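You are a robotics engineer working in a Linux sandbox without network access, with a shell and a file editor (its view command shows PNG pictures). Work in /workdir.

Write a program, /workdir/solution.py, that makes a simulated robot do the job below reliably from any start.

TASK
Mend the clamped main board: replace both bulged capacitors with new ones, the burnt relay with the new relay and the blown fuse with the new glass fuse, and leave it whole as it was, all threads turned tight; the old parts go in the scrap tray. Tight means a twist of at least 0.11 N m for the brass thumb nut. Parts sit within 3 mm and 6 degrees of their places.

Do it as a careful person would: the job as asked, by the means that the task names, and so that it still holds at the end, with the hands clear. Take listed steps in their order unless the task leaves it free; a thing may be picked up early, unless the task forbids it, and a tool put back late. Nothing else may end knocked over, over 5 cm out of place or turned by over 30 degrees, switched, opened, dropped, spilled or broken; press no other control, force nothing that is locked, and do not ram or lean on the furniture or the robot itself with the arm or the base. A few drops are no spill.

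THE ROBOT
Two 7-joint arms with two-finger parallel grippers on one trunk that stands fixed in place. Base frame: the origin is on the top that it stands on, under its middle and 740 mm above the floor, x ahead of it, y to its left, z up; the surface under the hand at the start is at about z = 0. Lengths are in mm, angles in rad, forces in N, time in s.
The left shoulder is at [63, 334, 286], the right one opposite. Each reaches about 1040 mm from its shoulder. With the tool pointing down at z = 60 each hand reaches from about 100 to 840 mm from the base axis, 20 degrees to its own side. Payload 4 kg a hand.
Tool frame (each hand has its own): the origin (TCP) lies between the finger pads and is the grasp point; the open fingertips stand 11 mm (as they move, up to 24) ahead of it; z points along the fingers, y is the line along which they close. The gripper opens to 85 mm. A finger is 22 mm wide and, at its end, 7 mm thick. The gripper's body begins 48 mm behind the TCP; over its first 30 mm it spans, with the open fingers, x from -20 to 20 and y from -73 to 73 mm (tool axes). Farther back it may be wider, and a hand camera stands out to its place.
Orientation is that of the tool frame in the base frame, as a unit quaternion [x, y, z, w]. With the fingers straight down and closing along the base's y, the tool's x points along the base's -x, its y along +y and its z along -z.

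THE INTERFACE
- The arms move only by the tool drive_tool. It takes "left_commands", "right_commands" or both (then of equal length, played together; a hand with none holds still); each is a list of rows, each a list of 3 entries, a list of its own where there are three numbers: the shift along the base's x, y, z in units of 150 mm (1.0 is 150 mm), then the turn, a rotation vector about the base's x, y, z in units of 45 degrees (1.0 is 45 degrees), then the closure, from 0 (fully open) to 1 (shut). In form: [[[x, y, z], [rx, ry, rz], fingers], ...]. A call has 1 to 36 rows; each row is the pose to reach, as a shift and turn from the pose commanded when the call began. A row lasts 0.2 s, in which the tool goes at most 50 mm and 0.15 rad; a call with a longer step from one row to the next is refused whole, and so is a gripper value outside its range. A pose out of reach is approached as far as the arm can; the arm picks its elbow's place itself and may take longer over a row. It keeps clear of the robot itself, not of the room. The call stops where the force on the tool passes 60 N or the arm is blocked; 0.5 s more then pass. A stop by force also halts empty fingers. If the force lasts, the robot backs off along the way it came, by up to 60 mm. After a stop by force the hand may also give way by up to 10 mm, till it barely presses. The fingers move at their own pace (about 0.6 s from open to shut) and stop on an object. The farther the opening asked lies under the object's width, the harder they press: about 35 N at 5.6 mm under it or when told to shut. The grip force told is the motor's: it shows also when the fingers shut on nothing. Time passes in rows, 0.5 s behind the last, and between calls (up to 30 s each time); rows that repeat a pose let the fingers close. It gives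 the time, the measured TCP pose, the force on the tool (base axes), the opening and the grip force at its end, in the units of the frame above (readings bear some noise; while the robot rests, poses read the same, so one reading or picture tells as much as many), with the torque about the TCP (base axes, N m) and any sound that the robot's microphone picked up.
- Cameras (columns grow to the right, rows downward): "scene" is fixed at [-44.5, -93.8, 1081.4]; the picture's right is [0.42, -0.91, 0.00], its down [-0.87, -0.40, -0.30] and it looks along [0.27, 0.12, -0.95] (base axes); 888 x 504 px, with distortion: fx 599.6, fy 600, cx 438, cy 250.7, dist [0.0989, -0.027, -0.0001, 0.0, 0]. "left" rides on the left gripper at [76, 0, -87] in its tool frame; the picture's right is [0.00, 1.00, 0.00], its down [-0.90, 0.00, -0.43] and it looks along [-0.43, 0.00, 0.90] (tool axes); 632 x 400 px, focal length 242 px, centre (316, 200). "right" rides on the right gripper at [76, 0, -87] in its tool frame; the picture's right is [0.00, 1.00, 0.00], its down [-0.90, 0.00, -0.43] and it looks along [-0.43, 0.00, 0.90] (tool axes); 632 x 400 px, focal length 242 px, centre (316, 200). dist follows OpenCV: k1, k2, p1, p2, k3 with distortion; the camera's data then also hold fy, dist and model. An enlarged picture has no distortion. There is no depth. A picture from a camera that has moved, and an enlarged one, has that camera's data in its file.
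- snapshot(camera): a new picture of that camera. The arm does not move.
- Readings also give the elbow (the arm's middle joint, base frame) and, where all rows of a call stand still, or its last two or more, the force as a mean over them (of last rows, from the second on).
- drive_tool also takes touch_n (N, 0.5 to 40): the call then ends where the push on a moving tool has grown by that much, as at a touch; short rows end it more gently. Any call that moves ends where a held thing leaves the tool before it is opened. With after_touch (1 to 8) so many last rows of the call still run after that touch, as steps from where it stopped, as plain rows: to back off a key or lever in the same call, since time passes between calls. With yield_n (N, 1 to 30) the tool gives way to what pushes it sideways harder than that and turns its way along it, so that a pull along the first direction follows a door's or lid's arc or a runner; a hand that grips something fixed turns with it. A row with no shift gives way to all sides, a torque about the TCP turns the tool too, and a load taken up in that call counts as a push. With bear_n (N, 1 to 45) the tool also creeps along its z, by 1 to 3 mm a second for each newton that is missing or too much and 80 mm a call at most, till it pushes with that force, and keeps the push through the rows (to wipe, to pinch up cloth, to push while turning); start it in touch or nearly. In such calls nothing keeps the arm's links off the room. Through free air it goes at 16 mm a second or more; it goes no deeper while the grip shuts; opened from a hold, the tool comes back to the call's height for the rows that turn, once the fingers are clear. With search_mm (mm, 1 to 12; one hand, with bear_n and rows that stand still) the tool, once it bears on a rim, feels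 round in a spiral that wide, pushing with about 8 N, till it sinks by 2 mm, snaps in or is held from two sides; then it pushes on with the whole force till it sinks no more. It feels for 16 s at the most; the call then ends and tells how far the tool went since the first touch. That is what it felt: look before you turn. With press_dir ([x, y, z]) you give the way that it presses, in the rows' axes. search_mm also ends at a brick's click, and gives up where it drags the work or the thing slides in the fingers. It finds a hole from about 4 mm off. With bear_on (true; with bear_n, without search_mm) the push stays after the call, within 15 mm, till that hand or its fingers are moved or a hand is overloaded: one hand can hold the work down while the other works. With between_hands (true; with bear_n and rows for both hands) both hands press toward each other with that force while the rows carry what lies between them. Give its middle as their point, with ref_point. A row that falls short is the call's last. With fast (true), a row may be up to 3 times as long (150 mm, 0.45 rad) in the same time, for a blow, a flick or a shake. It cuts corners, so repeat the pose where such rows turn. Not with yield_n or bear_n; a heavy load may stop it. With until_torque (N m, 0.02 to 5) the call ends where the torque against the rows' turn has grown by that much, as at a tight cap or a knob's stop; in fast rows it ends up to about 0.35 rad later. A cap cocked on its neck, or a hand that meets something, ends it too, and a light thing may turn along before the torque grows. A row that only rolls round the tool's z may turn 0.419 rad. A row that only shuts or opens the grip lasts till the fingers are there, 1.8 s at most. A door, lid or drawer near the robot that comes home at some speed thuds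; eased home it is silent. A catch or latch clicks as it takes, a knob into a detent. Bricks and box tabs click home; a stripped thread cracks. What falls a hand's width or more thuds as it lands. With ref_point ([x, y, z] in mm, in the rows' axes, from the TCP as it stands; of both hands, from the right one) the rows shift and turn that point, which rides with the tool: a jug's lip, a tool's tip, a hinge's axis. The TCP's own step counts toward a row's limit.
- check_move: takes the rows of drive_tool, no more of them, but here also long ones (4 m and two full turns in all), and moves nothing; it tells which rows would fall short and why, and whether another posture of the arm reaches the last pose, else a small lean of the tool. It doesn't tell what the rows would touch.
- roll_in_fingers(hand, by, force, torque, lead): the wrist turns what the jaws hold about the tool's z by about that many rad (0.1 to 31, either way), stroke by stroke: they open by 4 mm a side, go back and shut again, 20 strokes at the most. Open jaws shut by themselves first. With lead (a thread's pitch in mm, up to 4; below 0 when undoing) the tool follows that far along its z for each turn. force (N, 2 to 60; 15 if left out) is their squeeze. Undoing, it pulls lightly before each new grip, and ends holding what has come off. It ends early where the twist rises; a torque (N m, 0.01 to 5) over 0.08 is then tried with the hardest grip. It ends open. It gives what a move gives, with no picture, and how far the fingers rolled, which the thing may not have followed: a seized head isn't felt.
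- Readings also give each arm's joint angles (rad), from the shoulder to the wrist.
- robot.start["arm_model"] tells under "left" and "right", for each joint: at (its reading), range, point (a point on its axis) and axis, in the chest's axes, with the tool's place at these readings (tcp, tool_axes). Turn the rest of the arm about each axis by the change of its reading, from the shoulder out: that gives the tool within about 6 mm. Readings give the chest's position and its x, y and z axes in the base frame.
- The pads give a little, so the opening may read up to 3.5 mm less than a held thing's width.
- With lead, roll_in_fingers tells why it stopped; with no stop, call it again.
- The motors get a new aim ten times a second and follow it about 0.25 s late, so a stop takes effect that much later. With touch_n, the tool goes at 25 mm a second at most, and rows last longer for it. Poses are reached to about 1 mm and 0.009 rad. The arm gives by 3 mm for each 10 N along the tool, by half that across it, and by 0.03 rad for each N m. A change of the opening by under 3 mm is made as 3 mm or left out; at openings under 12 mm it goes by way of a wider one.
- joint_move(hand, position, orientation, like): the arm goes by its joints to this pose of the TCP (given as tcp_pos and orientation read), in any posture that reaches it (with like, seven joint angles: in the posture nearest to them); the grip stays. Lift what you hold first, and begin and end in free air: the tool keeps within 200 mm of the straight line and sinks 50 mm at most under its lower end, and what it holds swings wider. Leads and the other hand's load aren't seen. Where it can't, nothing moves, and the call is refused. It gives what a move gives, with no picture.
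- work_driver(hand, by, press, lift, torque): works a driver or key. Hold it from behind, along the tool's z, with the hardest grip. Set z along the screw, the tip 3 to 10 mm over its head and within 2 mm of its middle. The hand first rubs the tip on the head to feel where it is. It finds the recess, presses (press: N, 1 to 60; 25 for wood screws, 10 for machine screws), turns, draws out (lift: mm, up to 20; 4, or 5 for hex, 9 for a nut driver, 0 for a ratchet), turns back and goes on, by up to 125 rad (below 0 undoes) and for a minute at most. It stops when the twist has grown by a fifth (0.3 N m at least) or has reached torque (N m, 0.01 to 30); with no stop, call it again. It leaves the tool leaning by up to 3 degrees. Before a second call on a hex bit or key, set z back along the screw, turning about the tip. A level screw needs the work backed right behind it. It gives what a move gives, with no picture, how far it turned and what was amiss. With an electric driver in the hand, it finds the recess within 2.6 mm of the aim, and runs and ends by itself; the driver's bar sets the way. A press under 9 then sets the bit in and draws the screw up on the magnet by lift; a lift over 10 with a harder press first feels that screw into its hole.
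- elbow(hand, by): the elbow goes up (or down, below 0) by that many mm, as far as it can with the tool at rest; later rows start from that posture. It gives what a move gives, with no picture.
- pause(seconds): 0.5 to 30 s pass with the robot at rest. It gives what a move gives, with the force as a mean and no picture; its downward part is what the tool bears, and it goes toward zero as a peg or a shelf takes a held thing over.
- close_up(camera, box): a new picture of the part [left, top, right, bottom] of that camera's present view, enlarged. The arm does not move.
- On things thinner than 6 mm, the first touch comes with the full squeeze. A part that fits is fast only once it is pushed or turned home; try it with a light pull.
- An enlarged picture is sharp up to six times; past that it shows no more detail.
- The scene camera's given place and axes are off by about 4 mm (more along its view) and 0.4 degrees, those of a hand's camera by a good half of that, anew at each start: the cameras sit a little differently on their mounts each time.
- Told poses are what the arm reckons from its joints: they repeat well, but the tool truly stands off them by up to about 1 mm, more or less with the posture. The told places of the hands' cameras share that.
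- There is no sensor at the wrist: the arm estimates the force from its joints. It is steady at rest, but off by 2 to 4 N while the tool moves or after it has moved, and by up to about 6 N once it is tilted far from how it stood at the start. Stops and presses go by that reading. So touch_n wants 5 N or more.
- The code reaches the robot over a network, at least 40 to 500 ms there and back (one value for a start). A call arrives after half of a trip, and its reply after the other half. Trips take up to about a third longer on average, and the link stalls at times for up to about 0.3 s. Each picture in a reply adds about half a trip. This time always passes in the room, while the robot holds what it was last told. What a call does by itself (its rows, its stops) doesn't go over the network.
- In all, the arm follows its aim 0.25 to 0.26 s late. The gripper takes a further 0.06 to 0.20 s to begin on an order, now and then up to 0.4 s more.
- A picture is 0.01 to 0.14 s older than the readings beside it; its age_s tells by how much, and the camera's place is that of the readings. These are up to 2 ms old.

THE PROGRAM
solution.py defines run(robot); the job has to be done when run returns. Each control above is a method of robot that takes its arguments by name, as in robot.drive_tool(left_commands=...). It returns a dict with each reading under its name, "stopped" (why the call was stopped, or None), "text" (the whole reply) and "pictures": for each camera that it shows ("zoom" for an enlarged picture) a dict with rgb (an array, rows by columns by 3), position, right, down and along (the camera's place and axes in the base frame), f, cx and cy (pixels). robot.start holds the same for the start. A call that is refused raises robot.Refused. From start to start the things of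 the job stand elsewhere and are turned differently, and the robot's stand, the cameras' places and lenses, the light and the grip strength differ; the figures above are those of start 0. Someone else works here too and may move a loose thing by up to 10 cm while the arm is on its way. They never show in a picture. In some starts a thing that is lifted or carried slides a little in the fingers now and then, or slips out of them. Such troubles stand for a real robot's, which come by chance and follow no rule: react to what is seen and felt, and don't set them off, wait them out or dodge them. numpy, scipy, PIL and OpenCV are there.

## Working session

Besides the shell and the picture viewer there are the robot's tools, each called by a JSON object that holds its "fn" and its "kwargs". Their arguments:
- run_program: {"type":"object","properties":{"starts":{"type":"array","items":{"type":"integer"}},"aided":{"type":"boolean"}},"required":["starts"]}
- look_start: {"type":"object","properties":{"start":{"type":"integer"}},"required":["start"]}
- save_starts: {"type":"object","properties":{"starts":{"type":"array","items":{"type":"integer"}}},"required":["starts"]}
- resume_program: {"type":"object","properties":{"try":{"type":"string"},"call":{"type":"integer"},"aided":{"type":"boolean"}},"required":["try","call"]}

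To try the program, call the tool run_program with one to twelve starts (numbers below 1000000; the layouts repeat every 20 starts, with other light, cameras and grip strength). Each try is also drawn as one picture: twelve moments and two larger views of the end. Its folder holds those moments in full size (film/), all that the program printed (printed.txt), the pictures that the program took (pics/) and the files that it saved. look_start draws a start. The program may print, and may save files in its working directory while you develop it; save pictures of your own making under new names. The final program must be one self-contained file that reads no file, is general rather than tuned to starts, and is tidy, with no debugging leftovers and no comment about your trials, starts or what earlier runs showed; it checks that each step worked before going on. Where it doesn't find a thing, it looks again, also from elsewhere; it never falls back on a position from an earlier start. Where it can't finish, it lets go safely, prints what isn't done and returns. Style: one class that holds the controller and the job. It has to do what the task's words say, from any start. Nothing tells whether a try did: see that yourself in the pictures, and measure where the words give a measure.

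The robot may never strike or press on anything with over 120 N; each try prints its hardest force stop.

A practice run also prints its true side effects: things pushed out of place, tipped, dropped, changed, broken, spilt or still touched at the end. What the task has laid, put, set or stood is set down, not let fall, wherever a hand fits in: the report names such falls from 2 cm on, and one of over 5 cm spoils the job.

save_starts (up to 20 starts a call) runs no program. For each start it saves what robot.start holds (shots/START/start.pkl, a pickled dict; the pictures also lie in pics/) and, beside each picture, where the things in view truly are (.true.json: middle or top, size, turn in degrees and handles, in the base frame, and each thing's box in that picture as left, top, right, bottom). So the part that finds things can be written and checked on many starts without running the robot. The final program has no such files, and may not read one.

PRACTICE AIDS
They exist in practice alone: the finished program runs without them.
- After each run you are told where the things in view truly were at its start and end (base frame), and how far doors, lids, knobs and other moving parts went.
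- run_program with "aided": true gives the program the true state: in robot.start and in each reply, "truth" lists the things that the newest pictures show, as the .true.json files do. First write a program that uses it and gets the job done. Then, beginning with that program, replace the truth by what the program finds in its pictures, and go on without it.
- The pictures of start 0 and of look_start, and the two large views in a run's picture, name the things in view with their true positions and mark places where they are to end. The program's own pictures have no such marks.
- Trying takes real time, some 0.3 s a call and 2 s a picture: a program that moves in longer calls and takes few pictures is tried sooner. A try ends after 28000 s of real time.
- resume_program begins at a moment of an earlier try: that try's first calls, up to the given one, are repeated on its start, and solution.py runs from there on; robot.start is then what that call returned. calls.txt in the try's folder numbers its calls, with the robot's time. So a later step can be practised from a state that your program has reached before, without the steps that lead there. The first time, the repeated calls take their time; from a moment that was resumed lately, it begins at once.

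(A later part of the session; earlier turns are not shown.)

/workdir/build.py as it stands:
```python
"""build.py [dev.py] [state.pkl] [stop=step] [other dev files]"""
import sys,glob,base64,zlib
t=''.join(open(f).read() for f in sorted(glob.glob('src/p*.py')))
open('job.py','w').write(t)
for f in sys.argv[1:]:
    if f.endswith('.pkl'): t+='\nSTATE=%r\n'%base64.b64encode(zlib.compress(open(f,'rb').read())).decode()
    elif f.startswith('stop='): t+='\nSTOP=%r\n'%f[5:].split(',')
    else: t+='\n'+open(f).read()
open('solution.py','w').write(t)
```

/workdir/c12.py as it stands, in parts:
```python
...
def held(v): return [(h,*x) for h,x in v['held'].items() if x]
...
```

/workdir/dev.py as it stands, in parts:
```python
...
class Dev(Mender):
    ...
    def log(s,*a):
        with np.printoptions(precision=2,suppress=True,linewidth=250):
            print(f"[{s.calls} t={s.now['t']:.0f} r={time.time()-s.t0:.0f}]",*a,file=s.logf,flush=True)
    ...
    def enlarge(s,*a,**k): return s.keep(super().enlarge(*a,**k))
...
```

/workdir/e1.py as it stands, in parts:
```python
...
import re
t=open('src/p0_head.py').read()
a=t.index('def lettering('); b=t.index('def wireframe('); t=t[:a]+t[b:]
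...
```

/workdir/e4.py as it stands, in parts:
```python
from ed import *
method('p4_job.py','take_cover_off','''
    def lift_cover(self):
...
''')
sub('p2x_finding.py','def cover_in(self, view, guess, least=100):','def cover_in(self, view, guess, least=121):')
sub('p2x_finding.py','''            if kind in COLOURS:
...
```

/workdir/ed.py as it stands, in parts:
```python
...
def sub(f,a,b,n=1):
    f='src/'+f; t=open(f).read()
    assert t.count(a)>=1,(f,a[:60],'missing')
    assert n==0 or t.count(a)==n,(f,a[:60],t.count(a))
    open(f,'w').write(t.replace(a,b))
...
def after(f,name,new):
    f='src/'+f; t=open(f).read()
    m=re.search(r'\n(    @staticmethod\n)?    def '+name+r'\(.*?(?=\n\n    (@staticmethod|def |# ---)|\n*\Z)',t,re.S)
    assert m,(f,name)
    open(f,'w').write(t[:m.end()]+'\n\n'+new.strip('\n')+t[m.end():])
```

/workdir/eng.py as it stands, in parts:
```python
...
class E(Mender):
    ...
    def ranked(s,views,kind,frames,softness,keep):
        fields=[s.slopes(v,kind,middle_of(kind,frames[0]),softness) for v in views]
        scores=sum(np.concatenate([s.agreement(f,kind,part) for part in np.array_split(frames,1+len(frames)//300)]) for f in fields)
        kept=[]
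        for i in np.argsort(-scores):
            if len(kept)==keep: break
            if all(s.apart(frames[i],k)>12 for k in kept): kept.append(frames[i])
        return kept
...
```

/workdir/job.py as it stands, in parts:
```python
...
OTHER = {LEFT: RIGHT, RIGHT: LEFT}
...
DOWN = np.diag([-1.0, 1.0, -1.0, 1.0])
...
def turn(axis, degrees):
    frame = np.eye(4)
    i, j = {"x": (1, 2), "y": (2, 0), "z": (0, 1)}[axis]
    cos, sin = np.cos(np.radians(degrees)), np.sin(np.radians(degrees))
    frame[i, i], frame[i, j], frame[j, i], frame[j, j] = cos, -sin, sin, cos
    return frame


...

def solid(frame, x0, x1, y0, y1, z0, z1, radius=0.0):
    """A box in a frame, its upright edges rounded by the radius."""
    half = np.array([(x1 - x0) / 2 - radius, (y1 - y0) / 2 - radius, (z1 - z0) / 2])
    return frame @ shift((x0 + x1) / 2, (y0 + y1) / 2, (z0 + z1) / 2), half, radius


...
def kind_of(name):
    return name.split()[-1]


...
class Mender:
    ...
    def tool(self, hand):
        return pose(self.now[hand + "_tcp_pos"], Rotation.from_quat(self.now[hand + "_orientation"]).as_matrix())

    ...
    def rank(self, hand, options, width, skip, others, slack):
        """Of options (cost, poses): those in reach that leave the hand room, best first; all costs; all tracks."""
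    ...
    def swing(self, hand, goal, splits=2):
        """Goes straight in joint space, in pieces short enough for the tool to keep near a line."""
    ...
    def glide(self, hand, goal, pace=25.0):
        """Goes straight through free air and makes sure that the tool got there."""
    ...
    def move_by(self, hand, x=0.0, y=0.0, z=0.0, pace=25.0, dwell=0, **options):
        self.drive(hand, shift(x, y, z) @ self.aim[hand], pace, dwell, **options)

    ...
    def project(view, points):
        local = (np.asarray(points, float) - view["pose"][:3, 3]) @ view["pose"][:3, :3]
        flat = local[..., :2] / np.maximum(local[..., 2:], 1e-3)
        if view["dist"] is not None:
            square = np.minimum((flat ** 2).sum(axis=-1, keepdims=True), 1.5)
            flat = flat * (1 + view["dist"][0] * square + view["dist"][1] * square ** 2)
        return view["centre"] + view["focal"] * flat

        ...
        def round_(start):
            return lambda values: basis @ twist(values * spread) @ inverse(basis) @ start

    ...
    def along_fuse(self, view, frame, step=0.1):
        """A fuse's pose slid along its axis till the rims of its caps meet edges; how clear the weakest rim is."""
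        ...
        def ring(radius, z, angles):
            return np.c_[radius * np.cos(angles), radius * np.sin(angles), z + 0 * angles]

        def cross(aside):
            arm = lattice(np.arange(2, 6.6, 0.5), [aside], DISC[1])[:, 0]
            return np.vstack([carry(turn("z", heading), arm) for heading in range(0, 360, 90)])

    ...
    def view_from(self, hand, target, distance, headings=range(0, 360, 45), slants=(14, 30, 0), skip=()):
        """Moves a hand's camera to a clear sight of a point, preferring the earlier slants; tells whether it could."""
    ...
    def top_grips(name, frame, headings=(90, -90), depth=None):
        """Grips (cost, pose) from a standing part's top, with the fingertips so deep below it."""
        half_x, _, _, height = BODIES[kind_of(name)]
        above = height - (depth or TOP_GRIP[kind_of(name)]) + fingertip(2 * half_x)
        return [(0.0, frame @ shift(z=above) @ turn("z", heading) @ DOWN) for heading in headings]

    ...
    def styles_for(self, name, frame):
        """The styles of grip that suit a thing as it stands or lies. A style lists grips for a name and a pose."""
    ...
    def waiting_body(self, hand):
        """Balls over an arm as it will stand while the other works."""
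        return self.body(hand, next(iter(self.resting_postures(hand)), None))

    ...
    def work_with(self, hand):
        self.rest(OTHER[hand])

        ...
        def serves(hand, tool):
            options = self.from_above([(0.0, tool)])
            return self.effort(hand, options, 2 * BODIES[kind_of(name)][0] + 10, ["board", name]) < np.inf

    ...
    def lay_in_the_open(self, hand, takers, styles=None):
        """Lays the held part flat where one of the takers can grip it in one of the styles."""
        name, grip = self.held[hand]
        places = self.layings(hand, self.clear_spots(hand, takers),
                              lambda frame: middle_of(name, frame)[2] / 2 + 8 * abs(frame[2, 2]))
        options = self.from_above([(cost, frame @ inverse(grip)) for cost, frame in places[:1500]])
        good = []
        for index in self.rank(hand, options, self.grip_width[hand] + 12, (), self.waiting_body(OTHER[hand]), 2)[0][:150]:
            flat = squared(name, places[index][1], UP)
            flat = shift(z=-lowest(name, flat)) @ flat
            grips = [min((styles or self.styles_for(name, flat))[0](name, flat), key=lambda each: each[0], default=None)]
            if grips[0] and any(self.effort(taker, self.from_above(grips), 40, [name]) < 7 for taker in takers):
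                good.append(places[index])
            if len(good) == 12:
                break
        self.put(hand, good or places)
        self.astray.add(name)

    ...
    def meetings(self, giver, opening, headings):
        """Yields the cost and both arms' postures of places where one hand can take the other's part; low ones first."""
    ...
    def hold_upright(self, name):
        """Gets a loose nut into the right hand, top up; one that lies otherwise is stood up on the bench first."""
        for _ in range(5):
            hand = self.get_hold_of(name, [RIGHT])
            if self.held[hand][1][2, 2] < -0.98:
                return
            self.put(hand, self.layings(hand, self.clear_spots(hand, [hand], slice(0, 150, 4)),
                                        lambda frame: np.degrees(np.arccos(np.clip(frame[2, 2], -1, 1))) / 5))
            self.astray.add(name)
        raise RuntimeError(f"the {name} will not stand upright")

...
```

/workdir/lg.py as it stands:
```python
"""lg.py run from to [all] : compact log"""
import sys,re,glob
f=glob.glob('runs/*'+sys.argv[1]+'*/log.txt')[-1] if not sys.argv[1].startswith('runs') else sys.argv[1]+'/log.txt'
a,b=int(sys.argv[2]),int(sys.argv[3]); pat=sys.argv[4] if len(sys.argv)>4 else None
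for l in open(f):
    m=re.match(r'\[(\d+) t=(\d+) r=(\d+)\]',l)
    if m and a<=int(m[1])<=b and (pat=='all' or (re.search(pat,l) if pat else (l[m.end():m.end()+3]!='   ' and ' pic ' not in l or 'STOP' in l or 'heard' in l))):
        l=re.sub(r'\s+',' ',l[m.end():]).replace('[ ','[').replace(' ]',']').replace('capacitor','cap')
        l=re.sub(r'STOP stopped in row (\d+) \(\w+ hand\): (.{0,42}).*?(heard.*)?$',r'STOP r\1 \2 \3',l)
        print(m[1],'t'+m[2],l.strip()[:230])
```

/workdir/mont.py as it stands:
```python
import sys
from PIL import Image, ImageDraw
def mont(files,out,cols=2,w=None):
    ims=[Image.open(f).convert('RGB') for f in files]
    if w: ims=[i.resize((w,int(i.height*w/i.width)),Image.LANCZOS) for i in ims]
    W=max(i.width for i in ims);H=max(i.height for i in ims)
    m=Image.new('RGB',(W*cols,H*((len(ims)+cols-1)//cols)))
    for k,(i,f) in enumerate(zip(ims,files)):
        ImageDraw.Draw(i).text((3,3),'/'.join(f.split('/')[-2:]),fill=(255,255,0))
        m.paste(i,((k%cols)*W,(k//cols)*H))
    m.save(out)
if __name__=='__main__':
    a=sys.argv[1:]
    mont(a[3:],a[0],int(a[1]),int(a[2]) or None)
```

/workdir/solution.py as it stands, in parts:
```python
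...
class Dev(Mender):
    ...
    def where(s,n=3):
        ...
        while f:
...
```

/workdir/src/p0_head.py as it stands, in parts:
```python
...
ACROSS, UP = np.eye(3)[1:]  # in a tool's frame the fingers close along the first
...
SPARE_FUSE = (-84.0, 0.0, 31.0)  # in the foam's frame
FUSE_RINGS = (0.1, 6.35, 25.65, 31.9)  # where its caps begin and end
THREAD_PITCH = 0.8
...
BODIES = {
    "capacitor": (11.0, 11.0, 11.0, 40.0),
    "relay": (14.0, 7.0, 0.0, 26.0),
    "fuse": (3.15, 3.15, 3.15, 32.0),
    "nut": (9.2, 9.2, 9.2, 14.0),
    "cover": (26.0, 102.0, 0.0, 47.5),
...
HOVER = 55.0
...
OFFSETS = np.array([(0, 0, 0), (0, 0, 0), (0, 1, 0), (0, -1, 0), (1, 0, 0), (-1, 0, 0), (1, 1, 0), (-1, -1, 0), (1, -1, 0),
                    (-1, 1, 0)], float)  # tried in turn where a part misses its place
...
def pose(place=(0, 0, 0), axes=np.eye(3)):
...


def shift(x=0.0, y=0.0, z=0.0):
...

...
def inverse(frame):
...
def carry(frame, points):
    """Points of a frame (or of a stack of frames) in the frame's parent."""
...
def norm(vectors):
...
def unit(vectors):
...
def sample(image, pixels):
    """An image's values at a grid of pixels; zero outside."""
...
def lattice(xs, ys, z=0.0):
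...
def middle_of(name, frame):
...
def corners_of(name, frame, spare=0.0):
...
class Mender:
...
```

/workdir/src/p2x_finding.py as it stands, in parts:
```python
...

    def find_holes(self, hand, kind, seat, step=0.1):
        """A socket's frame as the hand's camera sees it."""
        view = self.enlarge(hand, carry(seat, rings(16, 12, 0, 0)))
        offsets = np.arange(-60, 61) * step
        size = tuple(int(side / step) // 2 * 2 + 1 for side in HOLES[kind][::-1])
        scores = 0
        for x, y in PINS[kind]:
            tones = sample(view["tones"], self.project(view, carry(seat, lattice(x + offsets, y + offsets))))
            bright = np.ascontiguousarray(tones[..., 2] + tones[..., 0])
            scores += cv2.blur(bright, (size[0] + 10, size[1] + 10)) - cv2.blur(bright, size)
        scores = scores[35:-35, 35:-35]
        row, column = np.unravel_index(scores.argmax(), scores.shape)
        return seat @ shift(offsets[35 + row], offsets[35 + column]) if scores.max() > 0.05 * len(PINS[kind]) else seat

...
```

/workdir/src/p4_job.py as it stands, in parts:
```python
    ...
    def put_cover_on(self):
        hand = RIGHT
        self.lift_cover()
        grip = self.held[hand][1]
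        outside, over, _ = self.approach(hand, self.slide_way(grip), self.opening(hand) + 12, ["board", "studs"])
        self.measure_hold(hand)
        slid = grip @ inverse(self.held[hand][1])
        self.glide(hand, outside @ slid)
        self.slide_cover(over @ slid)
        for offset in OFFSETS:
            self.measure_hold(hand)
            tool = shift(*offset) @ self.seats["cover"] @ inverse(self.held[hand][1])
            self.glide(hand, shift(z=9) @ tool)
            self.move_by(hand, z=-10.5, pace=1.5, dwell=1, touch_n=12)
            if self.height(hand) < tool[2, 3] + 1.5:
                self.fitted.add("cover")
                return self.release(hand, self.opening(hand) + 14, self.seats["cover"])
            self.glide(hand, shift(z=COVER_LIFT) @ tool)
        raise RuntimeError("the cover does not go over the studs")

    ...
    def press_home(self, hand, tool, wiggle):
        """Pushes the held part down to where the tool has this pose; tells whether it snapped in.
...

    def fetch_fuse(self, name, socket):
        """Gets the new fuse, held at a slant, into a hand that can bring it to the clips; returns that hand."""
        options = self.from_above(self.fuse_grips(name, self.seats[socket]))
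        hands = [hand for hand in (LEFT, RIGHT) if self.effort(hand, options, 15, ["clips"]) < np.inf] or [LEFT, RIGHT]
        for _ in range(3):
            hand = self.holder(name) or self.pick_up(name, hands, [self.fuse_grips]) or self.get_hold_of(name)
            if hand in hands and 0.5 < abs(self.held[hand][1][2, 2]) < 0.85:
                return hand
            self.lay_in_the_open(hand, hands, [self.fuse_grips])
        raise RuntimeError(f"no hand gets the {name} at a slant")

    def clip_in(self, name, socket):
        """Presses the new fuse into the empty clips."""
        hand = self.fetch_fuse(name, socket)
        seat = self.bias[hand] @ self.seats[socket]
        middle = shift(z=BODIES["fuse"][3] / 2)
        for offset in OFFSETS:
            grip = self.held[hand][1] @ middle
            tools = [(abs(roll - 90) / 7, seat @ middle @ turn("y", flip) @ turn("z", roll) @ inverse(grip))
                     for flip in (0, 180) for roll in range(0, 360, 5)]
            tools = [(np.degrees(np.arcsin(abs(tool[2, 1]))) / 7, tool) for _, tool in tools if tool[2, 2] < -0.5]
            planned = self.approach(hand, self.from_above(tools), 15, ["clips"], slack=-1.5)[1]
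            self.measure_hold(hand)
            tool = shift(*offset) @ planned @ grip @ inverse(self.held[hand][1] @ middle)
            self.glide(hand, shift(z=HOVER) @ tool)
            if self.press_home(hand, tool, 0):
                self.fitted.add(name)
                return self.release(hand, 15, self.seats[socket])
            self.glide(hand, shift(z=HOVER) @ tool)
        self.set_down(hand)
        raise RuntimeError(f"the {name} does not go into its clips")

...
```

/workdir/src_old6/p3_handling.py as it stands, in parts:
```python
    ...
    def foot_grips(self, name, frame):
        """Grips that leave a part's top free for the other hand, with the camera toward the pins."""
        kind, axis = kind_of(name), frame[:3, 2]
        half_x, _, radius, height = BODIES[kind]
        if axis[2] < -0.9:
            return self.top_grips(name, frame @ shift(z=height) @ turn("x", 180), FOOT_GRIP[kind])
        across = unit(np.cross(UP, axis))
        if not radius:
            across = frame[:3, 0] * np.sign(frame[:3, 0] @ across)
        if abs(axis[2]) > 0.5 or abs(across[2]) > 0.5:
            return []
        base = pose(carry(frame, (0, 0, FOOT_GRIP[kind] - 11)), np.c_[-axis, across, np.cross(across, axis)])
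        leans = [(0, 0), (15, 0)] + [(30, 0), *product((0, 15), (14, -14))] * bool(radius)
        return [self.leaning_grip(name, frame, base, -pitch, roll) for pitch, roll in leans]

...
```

```bash
cd /workdir && cat ed.py && cat > e.py <<'EOF'
from ed import *
sub('p0_head.py','FUSE_RINGS =','END_PLATE = (1.8, 46.2)  # how far a clip\'s end plate stands out beyond the fuse, and its height\nFUSE_RINGS =')
after('p2x_finding.py','find_holes','''    def off_the_clips(self, hand, step=0.1):
        """The shift along the held fuse that would centre it in the clips just under it.

        Between the fingers the camera sees where the nearer clip's end plate gives way to the board's brown.
        """
        (name, grip), tool = self.held[hand], self.tool(hand)
        view = self.enlarge(hand, corners_of(name, tool @ grip, 9), 1)
        frame = self.along_fuse(view, tool @ grip)[0]
        outward = -unit(frame[:3, 2] * (1, 1, 0)) * np.sign(frame[:3, 2] @ tool[:3, 2])
        end = middle_of(name, frame) + BODIES["fuse"][3] / 2 * outward
        plate = pose((*end[:2], END_PLATE[1]), np.c_[outward, np.cross(UP, outward), UP])
        beyond = np.arange(-12, 68) * step
        tones = sample(view["tones"], self.project(view, carry(plate, lattice(beyond, np.arange(-15, 16) * step))))
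        rises = np.correlate(tones.mean(axis=1) @ (1, -1, -0.3), np.r_[[-1 / 8] * 8, [1 / 12] * 12])
        return (beyond[8 + rises.argmax()] - END_PLATE[0]) * outward
''')
after('p4_job.py','fetch_fuse','''    def line_up(self, hand, tool):
        """The tool's pose for the clips, corrected till the fuse is seen to come down between their end plates."""
        correction = np.zeros(3)
        for _ in range(4):
            self.glide(hand, shift(*correction + 12 * UP) @ tool)
            self.move_by(hand, z=-5.5, pace=1, dwell=1)
            error = self.off_the_clips(hand)
            correction = np.clip(correction + error, -3.5, 3.5)
            if norm(error) < 0.35:
                break
        return shift(*correction) @ tool
''')
sub('p4_job.py','''        for offset in OFFSETS:
            grip = self.held[hand][1] @ middle''','''        for offset in OFFSETS[:6]:
            grip = self.held[hand][1] @ middle''')
sub('p4_job.py','''            tool = shift(*offset) @ planned @ grip @ inverse(self.held[hand][1] @ middle)
            self.glide(hand, shift(z=HOVER) @ tool)
            if self.press_home(hand, tool, 0):''','''            tool = planned @ grip @ inverse(self.held[hand][1] @ middle)
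            self.glide(hand, shift(z=HOVER) @ tool)
            if self.press_home(hand, shift(*offset) @ self.line_up(hand, tool), 0):''')
EOF
PYTHONPATH=. python3 e.py && cat >> dev.py <<'EOF'
def _otc(s,h): r=Mender.off_the_clips(s,h); s.log('offclips',r); return r
Dev.off_the_clips=_otc
EOF
python3 build.py dev.py runs/025_start470/state_510.pkl stop=put_cover_on; grep -n "def line_up" -B3 -A34 src/p4_job.py | head -60
```

```text
import sys
def sub(f,a,b,n=1):
    f='src/'+f; t=open(f).read()
    assert t.count(a)>=1,(f,a[:60],'missing')
    assert n==0 or t.count(a)==n,(f,a[:60],t.count(a))
    open(f,'w').write(t.replace(a,b))
import re
def method(f,name,new):
    """replace (or delete if new=='') a method of the class"""
    f='src/'+f; t=open(f).read()
    m=re.search(r'\n(    @staticmethod\n)?    def '+name+r'\(.*?(?=\n\n    (@staticmethod|def |# ---)|\n*\Z)',t,re.S)
    assert m,(f,name)
    open(f,'w').write(t[:m.start()]+('\n'+new.strip('\n') if new else '')+t[m.end()+(0 if new else 1):])
def after(f,name,new):
    f='src/'+f; t=open(f).read()
    m=re.search(r'\n(    @staticmethod\n)?    def '+name+r'\(.*?(?=\n\n    (@staticmethod|def |# ---)|\n*\Z)',t,re.S)
    assert m,(f,name)
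    open(f,'w').write(t[:m.end()]+'\n\n'+new.strip('\n')+t[m.end():])
295-            self.lay_in_the_open(hand, hands, [self.fuse_grips])
296-        raise RuntimeError(f"no hand gets the {name} at a slant")
297-
298:    def line_up(self, hand, tool):
299-        """The tool's pose for the clips, corrected till the fuse is seen to come down between their end plates."""
300-        correction = np.zeros(3)
301-        for _ in range(4):
302-            self.glide(hand, shift(*correction + 12 * UP) @ tool)
303-            self.move_by(hand, z=-5.5, pace=1, dwell=1)
304-            error = self.off_the_clips(hand)
305-            correction = np.clip(correction + error, -3.5, 3.5)
306-            if norm(error) < 0.35:
307-                break
308-        return shift(*correction) @ tool
309-
310-    def clip_in(self, name, socket):
311-        """Presses the new fuse into the empty clips."""
312-        hand = self.fetch_fuse(name, socket)
313-        seat = self.bias[hand] @ self.seats[socket]
314-        middle = shift(z=BODIES["fuse"][3] / 2)
315-        for offset in OFFSETS[:6]:
316-            grip = self.held[hand][1] @ middle
317-            tools = [(abs(roll - 90) / 7, seat @ middle @ turn("y", flip) @ turn("z", roll) @ inverse(grip))
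318-                     for flip in (0, 180) for roll in range(0, 360, 5)]
319-            tools = [(np.degrees(np.arcsin(abs(tool[2, 1]))) / 7, tool) for _, tool in tools if tool[2, 2] < -0.5]
320-            planned = self.approach(hand, self.from_above(tools), 15, ["clips"], slack=-1.5)[1]
321-            self.measure_hold(hand)
322-            tool = planned @ grip @ inverse(self.held[hand][1] @ middle)
323-            self.glide(hand, shift(z=HOVER) @ tool)
324-            if self.press_home(hand, shift(*offset) @ self.line_up(hand, tool), 0):
325-                self.fitted.add(name)
326-                return self.release(hand, 15, self.seats[socket])
327-            self.glide(hand, shift(z=HOVER) @ tool)
328-        self.set_down(hand)
329-        raise RuntimeError(f"the {name} does not go into its clips")
330-
331-    def fit(self, name, socket):
332-        """Puts a new part in an old one's place. A capacitor that then shows the wrong side is pulled and turned."""
```

{"fn": "resume_program", "kwargs": {"try": "025_start470", "call": 510}}

```text
start 470: the program ran to its end; ended at 1114 s after 37 calls; force stops 0; side effects: none; picture: runs/030_start470/film.png
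truly, at the start (base frame, mm): shield cover middle [240.0, 30.0, 60.0], turned -90.0 degrees; filter capacitor middle [312.0, -290.0, 11.0], turned -105.0 degrees; filter capacitor middle [123.0, -100.0, 11.0], turned 81.0 degrees; relay middle [409.0, -68.0, 7.0], turned 176.0 degrees; glass fuse middle [194.0, -230.0, 31.0], turned -90.0 degrees; brass thumb nut middle [240.0, 119.0, 90.0], turned -90.0 degrees; brass thumb nut middle [240.0, -59.0, 90.0], turned -90.0 degrees; blown fuse middle [191.0, 30.0, 46.0], turned -90.0 degrees; scrap top [370.0, 280.0, 4.0], turned -90.0 degrees; main board leaflet middle [558.0, -33.0, 133.0], turned -93.0 degrees; scrap tray middle [370.0, 280.0, 14.0], turned -90.0 degrees; lock ring middle [430.0, 465.0, 6.0], turned -90.0 degrees; six-pole ring middle [285.0, 470.0, 21.0], turned -90.0 degrees; magnet sleeve middle [430.0, 540.0, 15.0], turned -90.0 degrees; button board middle [361.0, 580.0, 28.0], turned -90.0 degrees; purity ring middle [285.0, 540.0, 21.0], turned -90.0 degrees
truly, at the end (base frame, mm): shield cover middle [439.0, -420.0, 24.0], turned -90.0 degrees; filter capacitor middle [240.0, 84.0, 52.0], turned -90.0 degrees; filter capacitor middle [240.0, 48.0, 52.0], turned -90.0 degrees; filter capacitor middle [240.0, 12.0, 52.0], turned -90.0 degrees; relay middle [240.0, -24.0, 45.0], turned -90.0 degrees; glass fuse middle [191.0, 30.0, 46.0], turned 90.0 degrees; brass thumb nut middle [140.0, 90.0, 7.0], turned -172.0 degrees; bulged capacitor middle [330.0, 258.0, 15.0], turned 0.0 degrees; bulged capacitor middle [399.0, 270.0, 15.0], turned 82.0 degrees; burnt relay middle [373.0, 303.0, 11.0], turned 19.0 degrees; blown fuse middle [327.0, 305.0, 7.0], turned 0.0 degrees; scrap top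 [370.0, 280.0, 4.0], turned -90.0 degrees; scrap tray middle [370.0, 280.0, 14.0], turned -90.0 degrees; main board leaflet middle [558.0, -33.0, 133.0], turned -93.0 degrees
Not done: put the cover on; screw the left nut tight; screw 
calls 546 t 1113.6 real 85
```

```bash
cd /workdir && python3 lg.py 030_start470 520 600 all | cut -c1-130;  python3 mont.py v/a.png 3 440 runs/030_start470/v*off_the*.png
```

```text
520 t1071 d l 1 set_fingers/close_on [193.1 -220.2 52.1] F [1.3 0.1 2.2] Tz -0.24 op 6.1
521 t1073 d l 4 take/pick_up [193.2 -220.1 65.2] F [-0.7 -0.7 1.7] Tz -0.1 op 6.1
522 t1074 d l 2 take/pick_up [193.6 -220.6 107.9] F [1. 0.6 1.4] Tz -0.31 op 6.1
523 t1074 pic v118_measure_hold_new_fuse
523 t1074 hold new fuse mid [-7.15 -0.2 20.3] d [0.61 -0.2 -0.7] [-0.08 0.16 0.04] 0.49
524 t1076 j l 0 approach/clip_in [194.4 -220.2 197.4] F [2.1 -0.3 1.4] Tz -0.36 op 6.1
524 t1076 REFUSED joint_move it found no way there; nothing moved
525 t1079 j l 0 approach/clip_in [328.3 -267.7 238.1] F [0. 1. 1.4] Tz -0.31 op 6.1
526 t1082 j l 0 approach/clip_in [405. -188.3 207.8] F [-0.5 0.1 2.2] Tz -0.3 op 6.1
527 t1084 j l 0 approach/clip_in [345.2 -64.4 163.6] F [-0.3 0.3 -0.4] Tz -0.17 op 6.1
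528 t1087 j l 0 approach/clip_in [190.9 21.4 197.4] F [0.1 -1. -1.3] Tz -0.11 op 6.1
529 t1088 j l 0 approach/clip_in [190.5 21.9 120.2] F [1. -0.7 -1.1] Tz 0.09 op 6.1
530 t1088 pic v119_measure_hold_new_fuse
530 t1088 hold new fuse mid [-8.17 -0.33 19.57] d [-1.02 -0.13 -0.73] [-0.04 0.08 -0.12] 0.49
531 t1089 d l 1 clip_in/fit [191.4 22.6 120.4] F [1.2 -1. -1.3] Tz 0.06 op 6.1
532 t1090 d l 2 line_up/clip_in [191. 22.9 77.] F [-0.7 -0.1 -0.9] Tz -0.13 op 6.1
533 t1092 d l 7 line_up/clip_in [190.9 22.6 72.2] F [-0.5 -0.5 -1.] Tz -0.04 op 6.1
534 t1092 pic v120_off_the_clips_new_fuse
534 t1092 offclips [-0.01 -1.2 -0.]
535 t1093 d l 1 line_up/clip_in [191.5 21.8 77.6] F [0.1 0.1 -1.2] Tz -0.08 op 6.1
536 t1095 d l 7 line_up/clip_in [190.9 21.5 72.] F [-0.1 -0.5 -1.1] Tz -0.03 op 6.1
537 t1095 pic v121_off_the_clips_new_fuse
537 t1095 offclips [-0. -0.3 -0.]
538 t1096 d l 1 press_home/clip_in [190.6 21.1 75.6] F [0.2 -0.6 -1.6] Tz -0.01 op 6.1
539 t1098 d l 9 press_home/clip_in [190.9 21.1 70.] F [0.8 -0.8 2.6] Tz 0.22 op 6.1
540 t1099 d l 1 press_home/clip_in [190.9 21.2 70.] F [1.2 -1.1 -1.5] Tz 0.22 op 6.1
541 t1106 d l 30 press_home/clip_in [190.9 21.1 69.5] F [0.6 -0.5 4.1] Tz 0.14 op 6.1
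542 t1108 d l 7 press_home/clip_in [190.8 20.8 67.1] F [1.1 -0.6 6.1] Tz 0.15 op 6.1 heard: snap
543 t1110 d l 8 press_home/clip_in [190.8 20.8 66.8] F [-0.7 -0.4 15.9] Tz 0.17 op 6.1
544 t1111 d l 1 press_home/clip_in [190.9 20.9 67.] F [-0.5 -2.2 -0.1] Tz 0.15 op 6.1
545 t1112 d l 1 set_fingers/release [190.9 20.9 66.9] F [1.9 -1.2 -0.7] Tz 0.12 op 14.8
546 t1114 d l 3 release/clip_in [191. 21.5 122.1] F [1.8 0.1 -2.3] Tz 0.07 op 14.8
546 t1114 STEP put_cover_on
```

```bash
cd /workdir && awk 'length>120{print FILENAME":"FNR": "$0}' src/*.py; cat > lint.py <<'EOF'
import ast,re
t=open('job.py').read(); T=ast.parse(t)
names=[n.name for n in ast.walk(T) if isinstance(n,(ast.FunctionDef,ast.ClassDef))]+[x.id for n in T.body if isinstance(n,ast.Assign) for y in n.targets for x in ast.walk(y) if isinstance(x,ast.Name)]+[a.asname or a.name for n in T.body if isinstance(n,(ast.Import,ast.ImportFrom)) for a in n.names]
print('unused',[n for n in names if len(re.findall(r'\b'+n+r'\b',t))<2])
for f in ast.walk(T):
    if isinstance(f,ast.FunctionDef):
        st={n.id for n in ast.walk(f) if isinstance(n,ast.Name) and isinstance(n.ctx,ast.Store)}|{a.arg for a in f.args.args}
        ld={n.id for n in ast.walk(f) if isinstance(n,ast.Name) and isinstance(n.ctx,ast.Load)}
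        if st-ld-{'_'}: print(f.name,st-ld-{'_'})
attrs=re.findall(r'self\.(\w+) =',t); print('attrs',[a for a in set(attrs) if len(re.findall(r'self\.'+a+r'\b',t))<2])
print('long',sum(len(l)>120 for l in t.splitlines()),'lines',t.count('\n'))
EOF
python3 build.py; python3 lint.py
```

```text
src/p0_head.py:63: OFFSETS = np.array([(0, 0, 0), (0, 0, 0), (0, 1, 0), (0, -1, 0), (1, 0, 0), (-1, 0, 0), (1, 1, 0), (-1, -1, 0), (1, -1, 0),
src/p1_motion.py:244:             wound += 3 * np.maximum(0, -0.4 - joints[:, 1])  # an upper arm that leans back has to swing wide to get there
src/p1_motion.py:326:             return splits > 0 and self.swing(hand, (start + goal) / 2, splits - 1) and self.swing(hand, goal, splits - 1)
src/p2_vision.py:155:         return np.c_[points, np.full(len(points), height)], self.project(view, carry(top, np.c_[spots, 0 * spots[:, 0]]))
src/p2_vision.py:188:                 inner, outer = (sample(bright, self.project(view, carry(feet @ turn("y", lean), points + step * inward)))
src/p2_vision.py:225:         clarity = np.where(outline, 1, creased * np.clip(np.minimum(left, right) * (3 / norm(eyes))[:, None] - 0.6, 0, 1))
src/p2_vision.py:322:             own = [self.climb(levels([view], 1, 0.5, plain=True), lambda six: round_(frame)(six * fine), 0 * values, 1.5)
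src/p2_vision.py:390:             rims = (ring(10.7 + out, 0.3 - out, np.arctan2(y, x) + np.linspace(-1.15, 1.15, 25)) for out in (-band, band))
src/p2x_finding.py:131:                 cameras = next(([hand] for hand in hands if self.work_with(hand) or self.view_from(hand, station, 280)), [])
src/p2x_finding.py:302:             tray, share = self.locate([view], "tray", [tray], shift(*middle_of("tray", tray)), (6, 6, 0.02, 0.02, 0.02, 4))
src/p3_handling.py:72:         return [(cost + np.degrees(np.arccos(np.clip(-tool[:3, 2] @ top, -1, 1))) / 8 + 4 * (tool[:3, 0] @ top < 0), tool)
src/p3_handling.py:125:         return [name, *{"fuse": ["clips", "spare clips"], "nut": ["studs"]}.get(kind_of(name), []) * (name in self.fitted)]
src/p3_handling.py:276:         """Places (cost, pose) for the held part on the spots (cost, point), at each slant of the hand; the best first."""
src/p3_handling.py:322:         headings = {hand: [heading for heading in (90, -90) if serves(hand, self.top_grips(name, seat, [heading])[0][1])]
src/p3_handling.py:345:         for index in self.rank(hand, options, self.grip_width[hand] + 12, (), self.waiting_body(OTHER[hand]), 2)[0][:150]:
src/p3_handling.py:348:             grips = [min((styles or self.styles_for(name, flat))[0](name, flat), key=lambda each: each[0], default=None)]
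src/p3_handling.py:380:         """Yields the cost and both arms' postures of places where one hand can take the other's part; low ones first."""
src/p3_handling.py:390:             tool = turn("z", self.random.uniform(0, 360)) @ turn("x", self.random.normal(0, 12)) @ turn("y", lean) @ DOWN
src/p3_handling.py:404:         for _, giving, taking in sorted(islice(self.meetings(giver, opening, headings), 12), key=lambda each: each[0])[:5]:
src/p4_job.py:246:         While the push is still light, the hand wiggles along the line on which it closes, so that pins find their holes.
unused ['__init__']
resting_poses {'half_y'}
attrs []
long 20 lines 2371
```

```bash
cd /workdir && sed -n '153,155p;186,189p;223,226p;320,324p;388,391p' src/p2_vision.py; grep -n "def resting_poses" -A6 src/p2_vision.py; grep -n OFFSETS src/*.py | cut -c1-110
```

```text
        if points is None:
            return None
        return np.c_[points, np.full(len(points), height)], self.project(view, carry(top, np.c_[spots, 0 * spots[:, 0]]))
            for view in views:
                bright = blur(view["tones"][..., 2], band / 7)
                inner, outer = (sample(bright, self.project(view, carry(feet @ turn("y", lean), points + step * inward)))
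                                for step in (band, -band))
        left, right = (eyes @ normals.T - (points * normals).sum(axis=1) for normals in (lefts, rights))
        outline = (left > 0) != (right > 0)
        clarity = np.where(outline, 1, creased * np.clip(np.minimum(left, right) * (3 / norm(eyes))[:, None] - 0.6, 0, 1))
        which, bit = np.nonzero(clarity)
        frame = round_(start)(values)
        if len(views) > 1:
            own = [self.climb(levels([view], 1, 0.5, plain=True), lambda six: round_(frame)(six * fine), 0 * values, 1.5)
                   for view in views]
            views = [{**view, "pose": frame @ inverse(round_(frame)(six * fine)) @ view["pose"]}
            steps, top = span * tilts @ [side, np.cross(frame[:3, 2], side)], shift(*carry(frame, DISC[1] * UP))
            frames = top @ twist(np.c_[0 * steps, steps]) @ inverse(top) @ frame
            rims = (ring(10.7 + out, 0.3 - out, np.arctan2(y, x) + np.linspace(-1.15, 1.15, 25)) for out in (-band, band))
            frame = clearest(frames, norm(change(frames, *rims)))
401:    def resting_poses(kind):
402-        """The ways that a plain body can rest with its middle at the origin."""
403-        half_x, half_y, radius, height = BODIES[kind]
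404-        poses = []
405-        for tilt, roll in product(RESTS[kind], (0, 90) if kind == "relay" else (0,)):
406-            upright = tilt != 90
407-            headings = [0] if upright and radius == half_x else range(0, 360 if kind == "nut" else 180, 15)
src/p0_head.py:63:OFFSETS = np.array([(0, 0, 0), (0, 0, 0), (0, 1, 0), (0, -1, 0), (1, 0, 0), (-1, 0, 0), (1, 
src/p4_job.py:155:        for offset in OFFSETS[:7]:
src/p4_job.py:230:        for offset in OFFSETS:
src/p4_job.py:315:        for offset in OFFSETS[:6]:
```

```bash
cd /workdir && cat > e.py <<'EOF'
from ed import *
sub('p0_head.py','''(-1, 0, 0), (1, 1, 0), (-1, -1, 0), (1, -1, 0),
                    (-1, 1, 0)], float)''','''(-1, 0, 0), (1, 1, 0), (-1, -1, 0),
                    (1, -1, 0), (-1, 1, 0)], float)''')
sub('p1_motion.py','  # an upper arm that leans back has to swing wide to get there','  # leaning the upper arm back takes a wide swing')
sub('p1_motion.py','''            return splits > 0 and self.swing(hand, (start + goal) / 2, splits - 1) and self.swing(hand, goal, splits - 1)''',
'''            return splits > 0 and all(self.swing(hand, joints, splits - 1) for joints in ((start + goal) / 2, goal))''')
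sub('p2_vision.py','''        return np.c_[points, np.full(len(points), height)], self.project(view, carry(top, np.c_[spots, 0 * spots[:, 0]]))''',
'''        pixels = self.project(view, carry(top, np.c_[spots, 0 * spots[:, 0]]))
        return np.c_[points, np.full(len(points), height)], pixels''')
sub('p2_vision.py','''                inner, outer = (sample(bright, self.project(view, carry(feet @ turn("y", lean), points + step * inward)))
''','''                faces = feet @ turn("y", lean)
                inner, outer = (sample(bright, self.project(view, carry(faces, points + step * inward)))
''')
sub('p2_vision.py','''        clarity = np.where(outline, 1, creased * np.clip(np.minimum(left, right) * (3 / norm(eyes))[:, None] - 0.6, 0, 1))''',
'''        facing = np.minimum(left, right) / norm(eyes)[:, None]
        clarity = np.where(outline, 1, creased * np.clip(3 * facing - 0.6, 0, 1))''')
sub('p2_vision.py','''lambda six: round_(frame)(six * fine), 0 * values, 1.5)
                   for view in views]''','''lambda six: round_(frame)(six * fine),
                              0 * values, 1.5) for view in views]''')
sub('p2_vision.py','''            rims = (ring(10.7 + out, 0.3 - out, np.arctan2(y, x) + np.linspace(-1.15, 1.15, 25)) for out in (-band, band))''',
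'''            arcs = np.arctan2(y, x) + np.linspace(-1.15, 1.15, 25)
            rims = (ring(10.7 + out, 0.3 - out, arcs) for out in (-band, band))''')
sub('p2_vision.py','''        half_x, half_y, radius, height = BODIES[kind]
        poses = []''','''        half_x, _, radius, height = BODIES[kind]
        poses = []''')
sub('p2x_finding.py','''                cameras = next(([hand] for hand in hands if self.work_with(hand) or self.view_from(hand, station, 280)), [])''',
'''                cameras = next(([hand] for hand in hands
                                if self.work_with(hand) or self.view_from(hand, station, 280)), [])''')
sub('p2x_finding.py','''shift(*middle_of("tray", tray)), (6, 6, 0.02, 0.02, 0.02, 4))''','''shift(*middle_of("tray", tray)),
                                      (6, 6, 0.02, 0.02, 0.02, 4))''')
sub('p3_handling.py','''        return [(cost + np.degrees(np.arccos(np.clip(-tool[:3, 2] @ top, -1, 1))) / 8 + 4 * (tool[:3, 0] @ top < 0), tool)''',
'''        return [(cost + angle_between(-tool[:3, 2], top) / 8 + 4 * (tool[:3, 0] @ top < 0), tool)''')
sub('p4_job.py','''lambda frame: np.degrees(np.arccos(np.clip(frame[2, 2], -1, 1))) / 5))''','''lambda frame: angle_between(frame[:3, 2], UP) / 5))''')
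sub('p0_head.py','''def solid(frame,''','''def angle_between(first, second):
    return np.degrees(np.arccos(np.clip(first @ second, -1, 1)))


def solid(frame,''')
sub('p3_handling.py','''        return [name, *{"fuse": ["clips", "spare clips"], "nut": ["studs"]}.get(kind_of(name), []) * (name in self.fitted)]''',
'''        holders = {"fuse": ["clips", "spare clips"], "nut": ["studs"]}.get(kind_of(name), [])
        return [name, *holders] if name in self.fitted else [name]''')
sub('p3_handling.py','''"""Places (cost, pose) for the held part on the spots (cost, point), at each slant of the hand; the best first."""''','''"""Places (cost, pose) for the held part on spots (cost, point), at each slant of the hand; the best first."""''')
sub('p3_handling.py','''        headings = {hand: [heading for heading in (90, -90) if serves(hand, self.top_grips(name, seat, [heading])[0][1])]
                    for hand in OTHER}''','''        headings = {hand: [heading for heading in (90, -90)
                           if serves(hand, self.top_grips(name, seat, [heading])[0][1])] for hand in OTHER}''')
sub('p3_handling.py','''        good = []
        for index in self.rank(hand, options, self.grip_width[hand] + 12, (), self.waiting_body(OTHER[hand]), 2)[0][:150]:''',
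'''        ranked, good = self.rank(hand, options, self.grip_width[hand] + 12, (), self.waiting_body(OTHER[hand]), 2), []
        for index in ranked[0][:150]:''')
sub('p3_handling.py','''            grips = [min((styles or self.styles_for(name, flat))[0](name, flat), key=lambda each: each[0], default=None)]
            if grips[0] and any(''','''            grips = sorted((styles or self.styles_for(name, flat))[0](name, flat), key=lambda each: each[0])[:1]
            if grips and any(''')
sub('p3_handling.py','''"""Yields the cost and both arms' postures of places where one hand can take the other's part; low ones first."""''','''"""Yields the cost and both arms' postures where one hand can take the other's part; low places first."""''')
sub('p3_handling.py','''            tool = turn("z", self.random.uniform(0, 360)) @ turn("x", self.random.normal(0, 12)) @ turn("y", lean) @ DOWN''',
'''            heading, roll = self.random.uniform(0, 360), self.random.normal(0, 12)
            tool = turn("z", heading) @ turn("x", roll) @ turn("y", lean) @ DOWN''')
sub('p3_handling.py','''        for _, giving, taking in sorted(islice(self.meetings(giver, opening, headings), 12), key=lambda each: each[0])[:5]:''',
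'''        meetings = sorted(islice(self.meetings(giver, opening, headings), 12), key=lambda each: each[0])
        for _, giving, taking in meetings[:5]:''')
sub('p4_job.py','While the push is still light, the hand wiggles along the line on which it closes, so that pins find their holes.','While the push is still light, the hand wiggles along the line on which it closes, so that pins find holes.')
EOF
PYTHONPATH=. python3 e.py && python3 build.py && python3 lint.py && python3 -c "import job" && cp -r src src_old12 && diff job.py solution.py && grep -n -i "start [0-9]\|trial\|debug\|open(\|pickle\|truth" solution.py
```

```text
unused ['__init__']
attrs []
long 0 lines 2384
1732:            self.lay_in_the_open(hand, hands)
1874:            self.lay_in_the_open(hand, [OTHER[hand]])
1893:                self.lay_in_the_open(hand, givers, [self.foot_grips])
1901:    def lay_in_the_open(self, hand, takers, styles=None):
2268:            self.lay_in_the_open(hand, hands, [self.fuse_grips])
```

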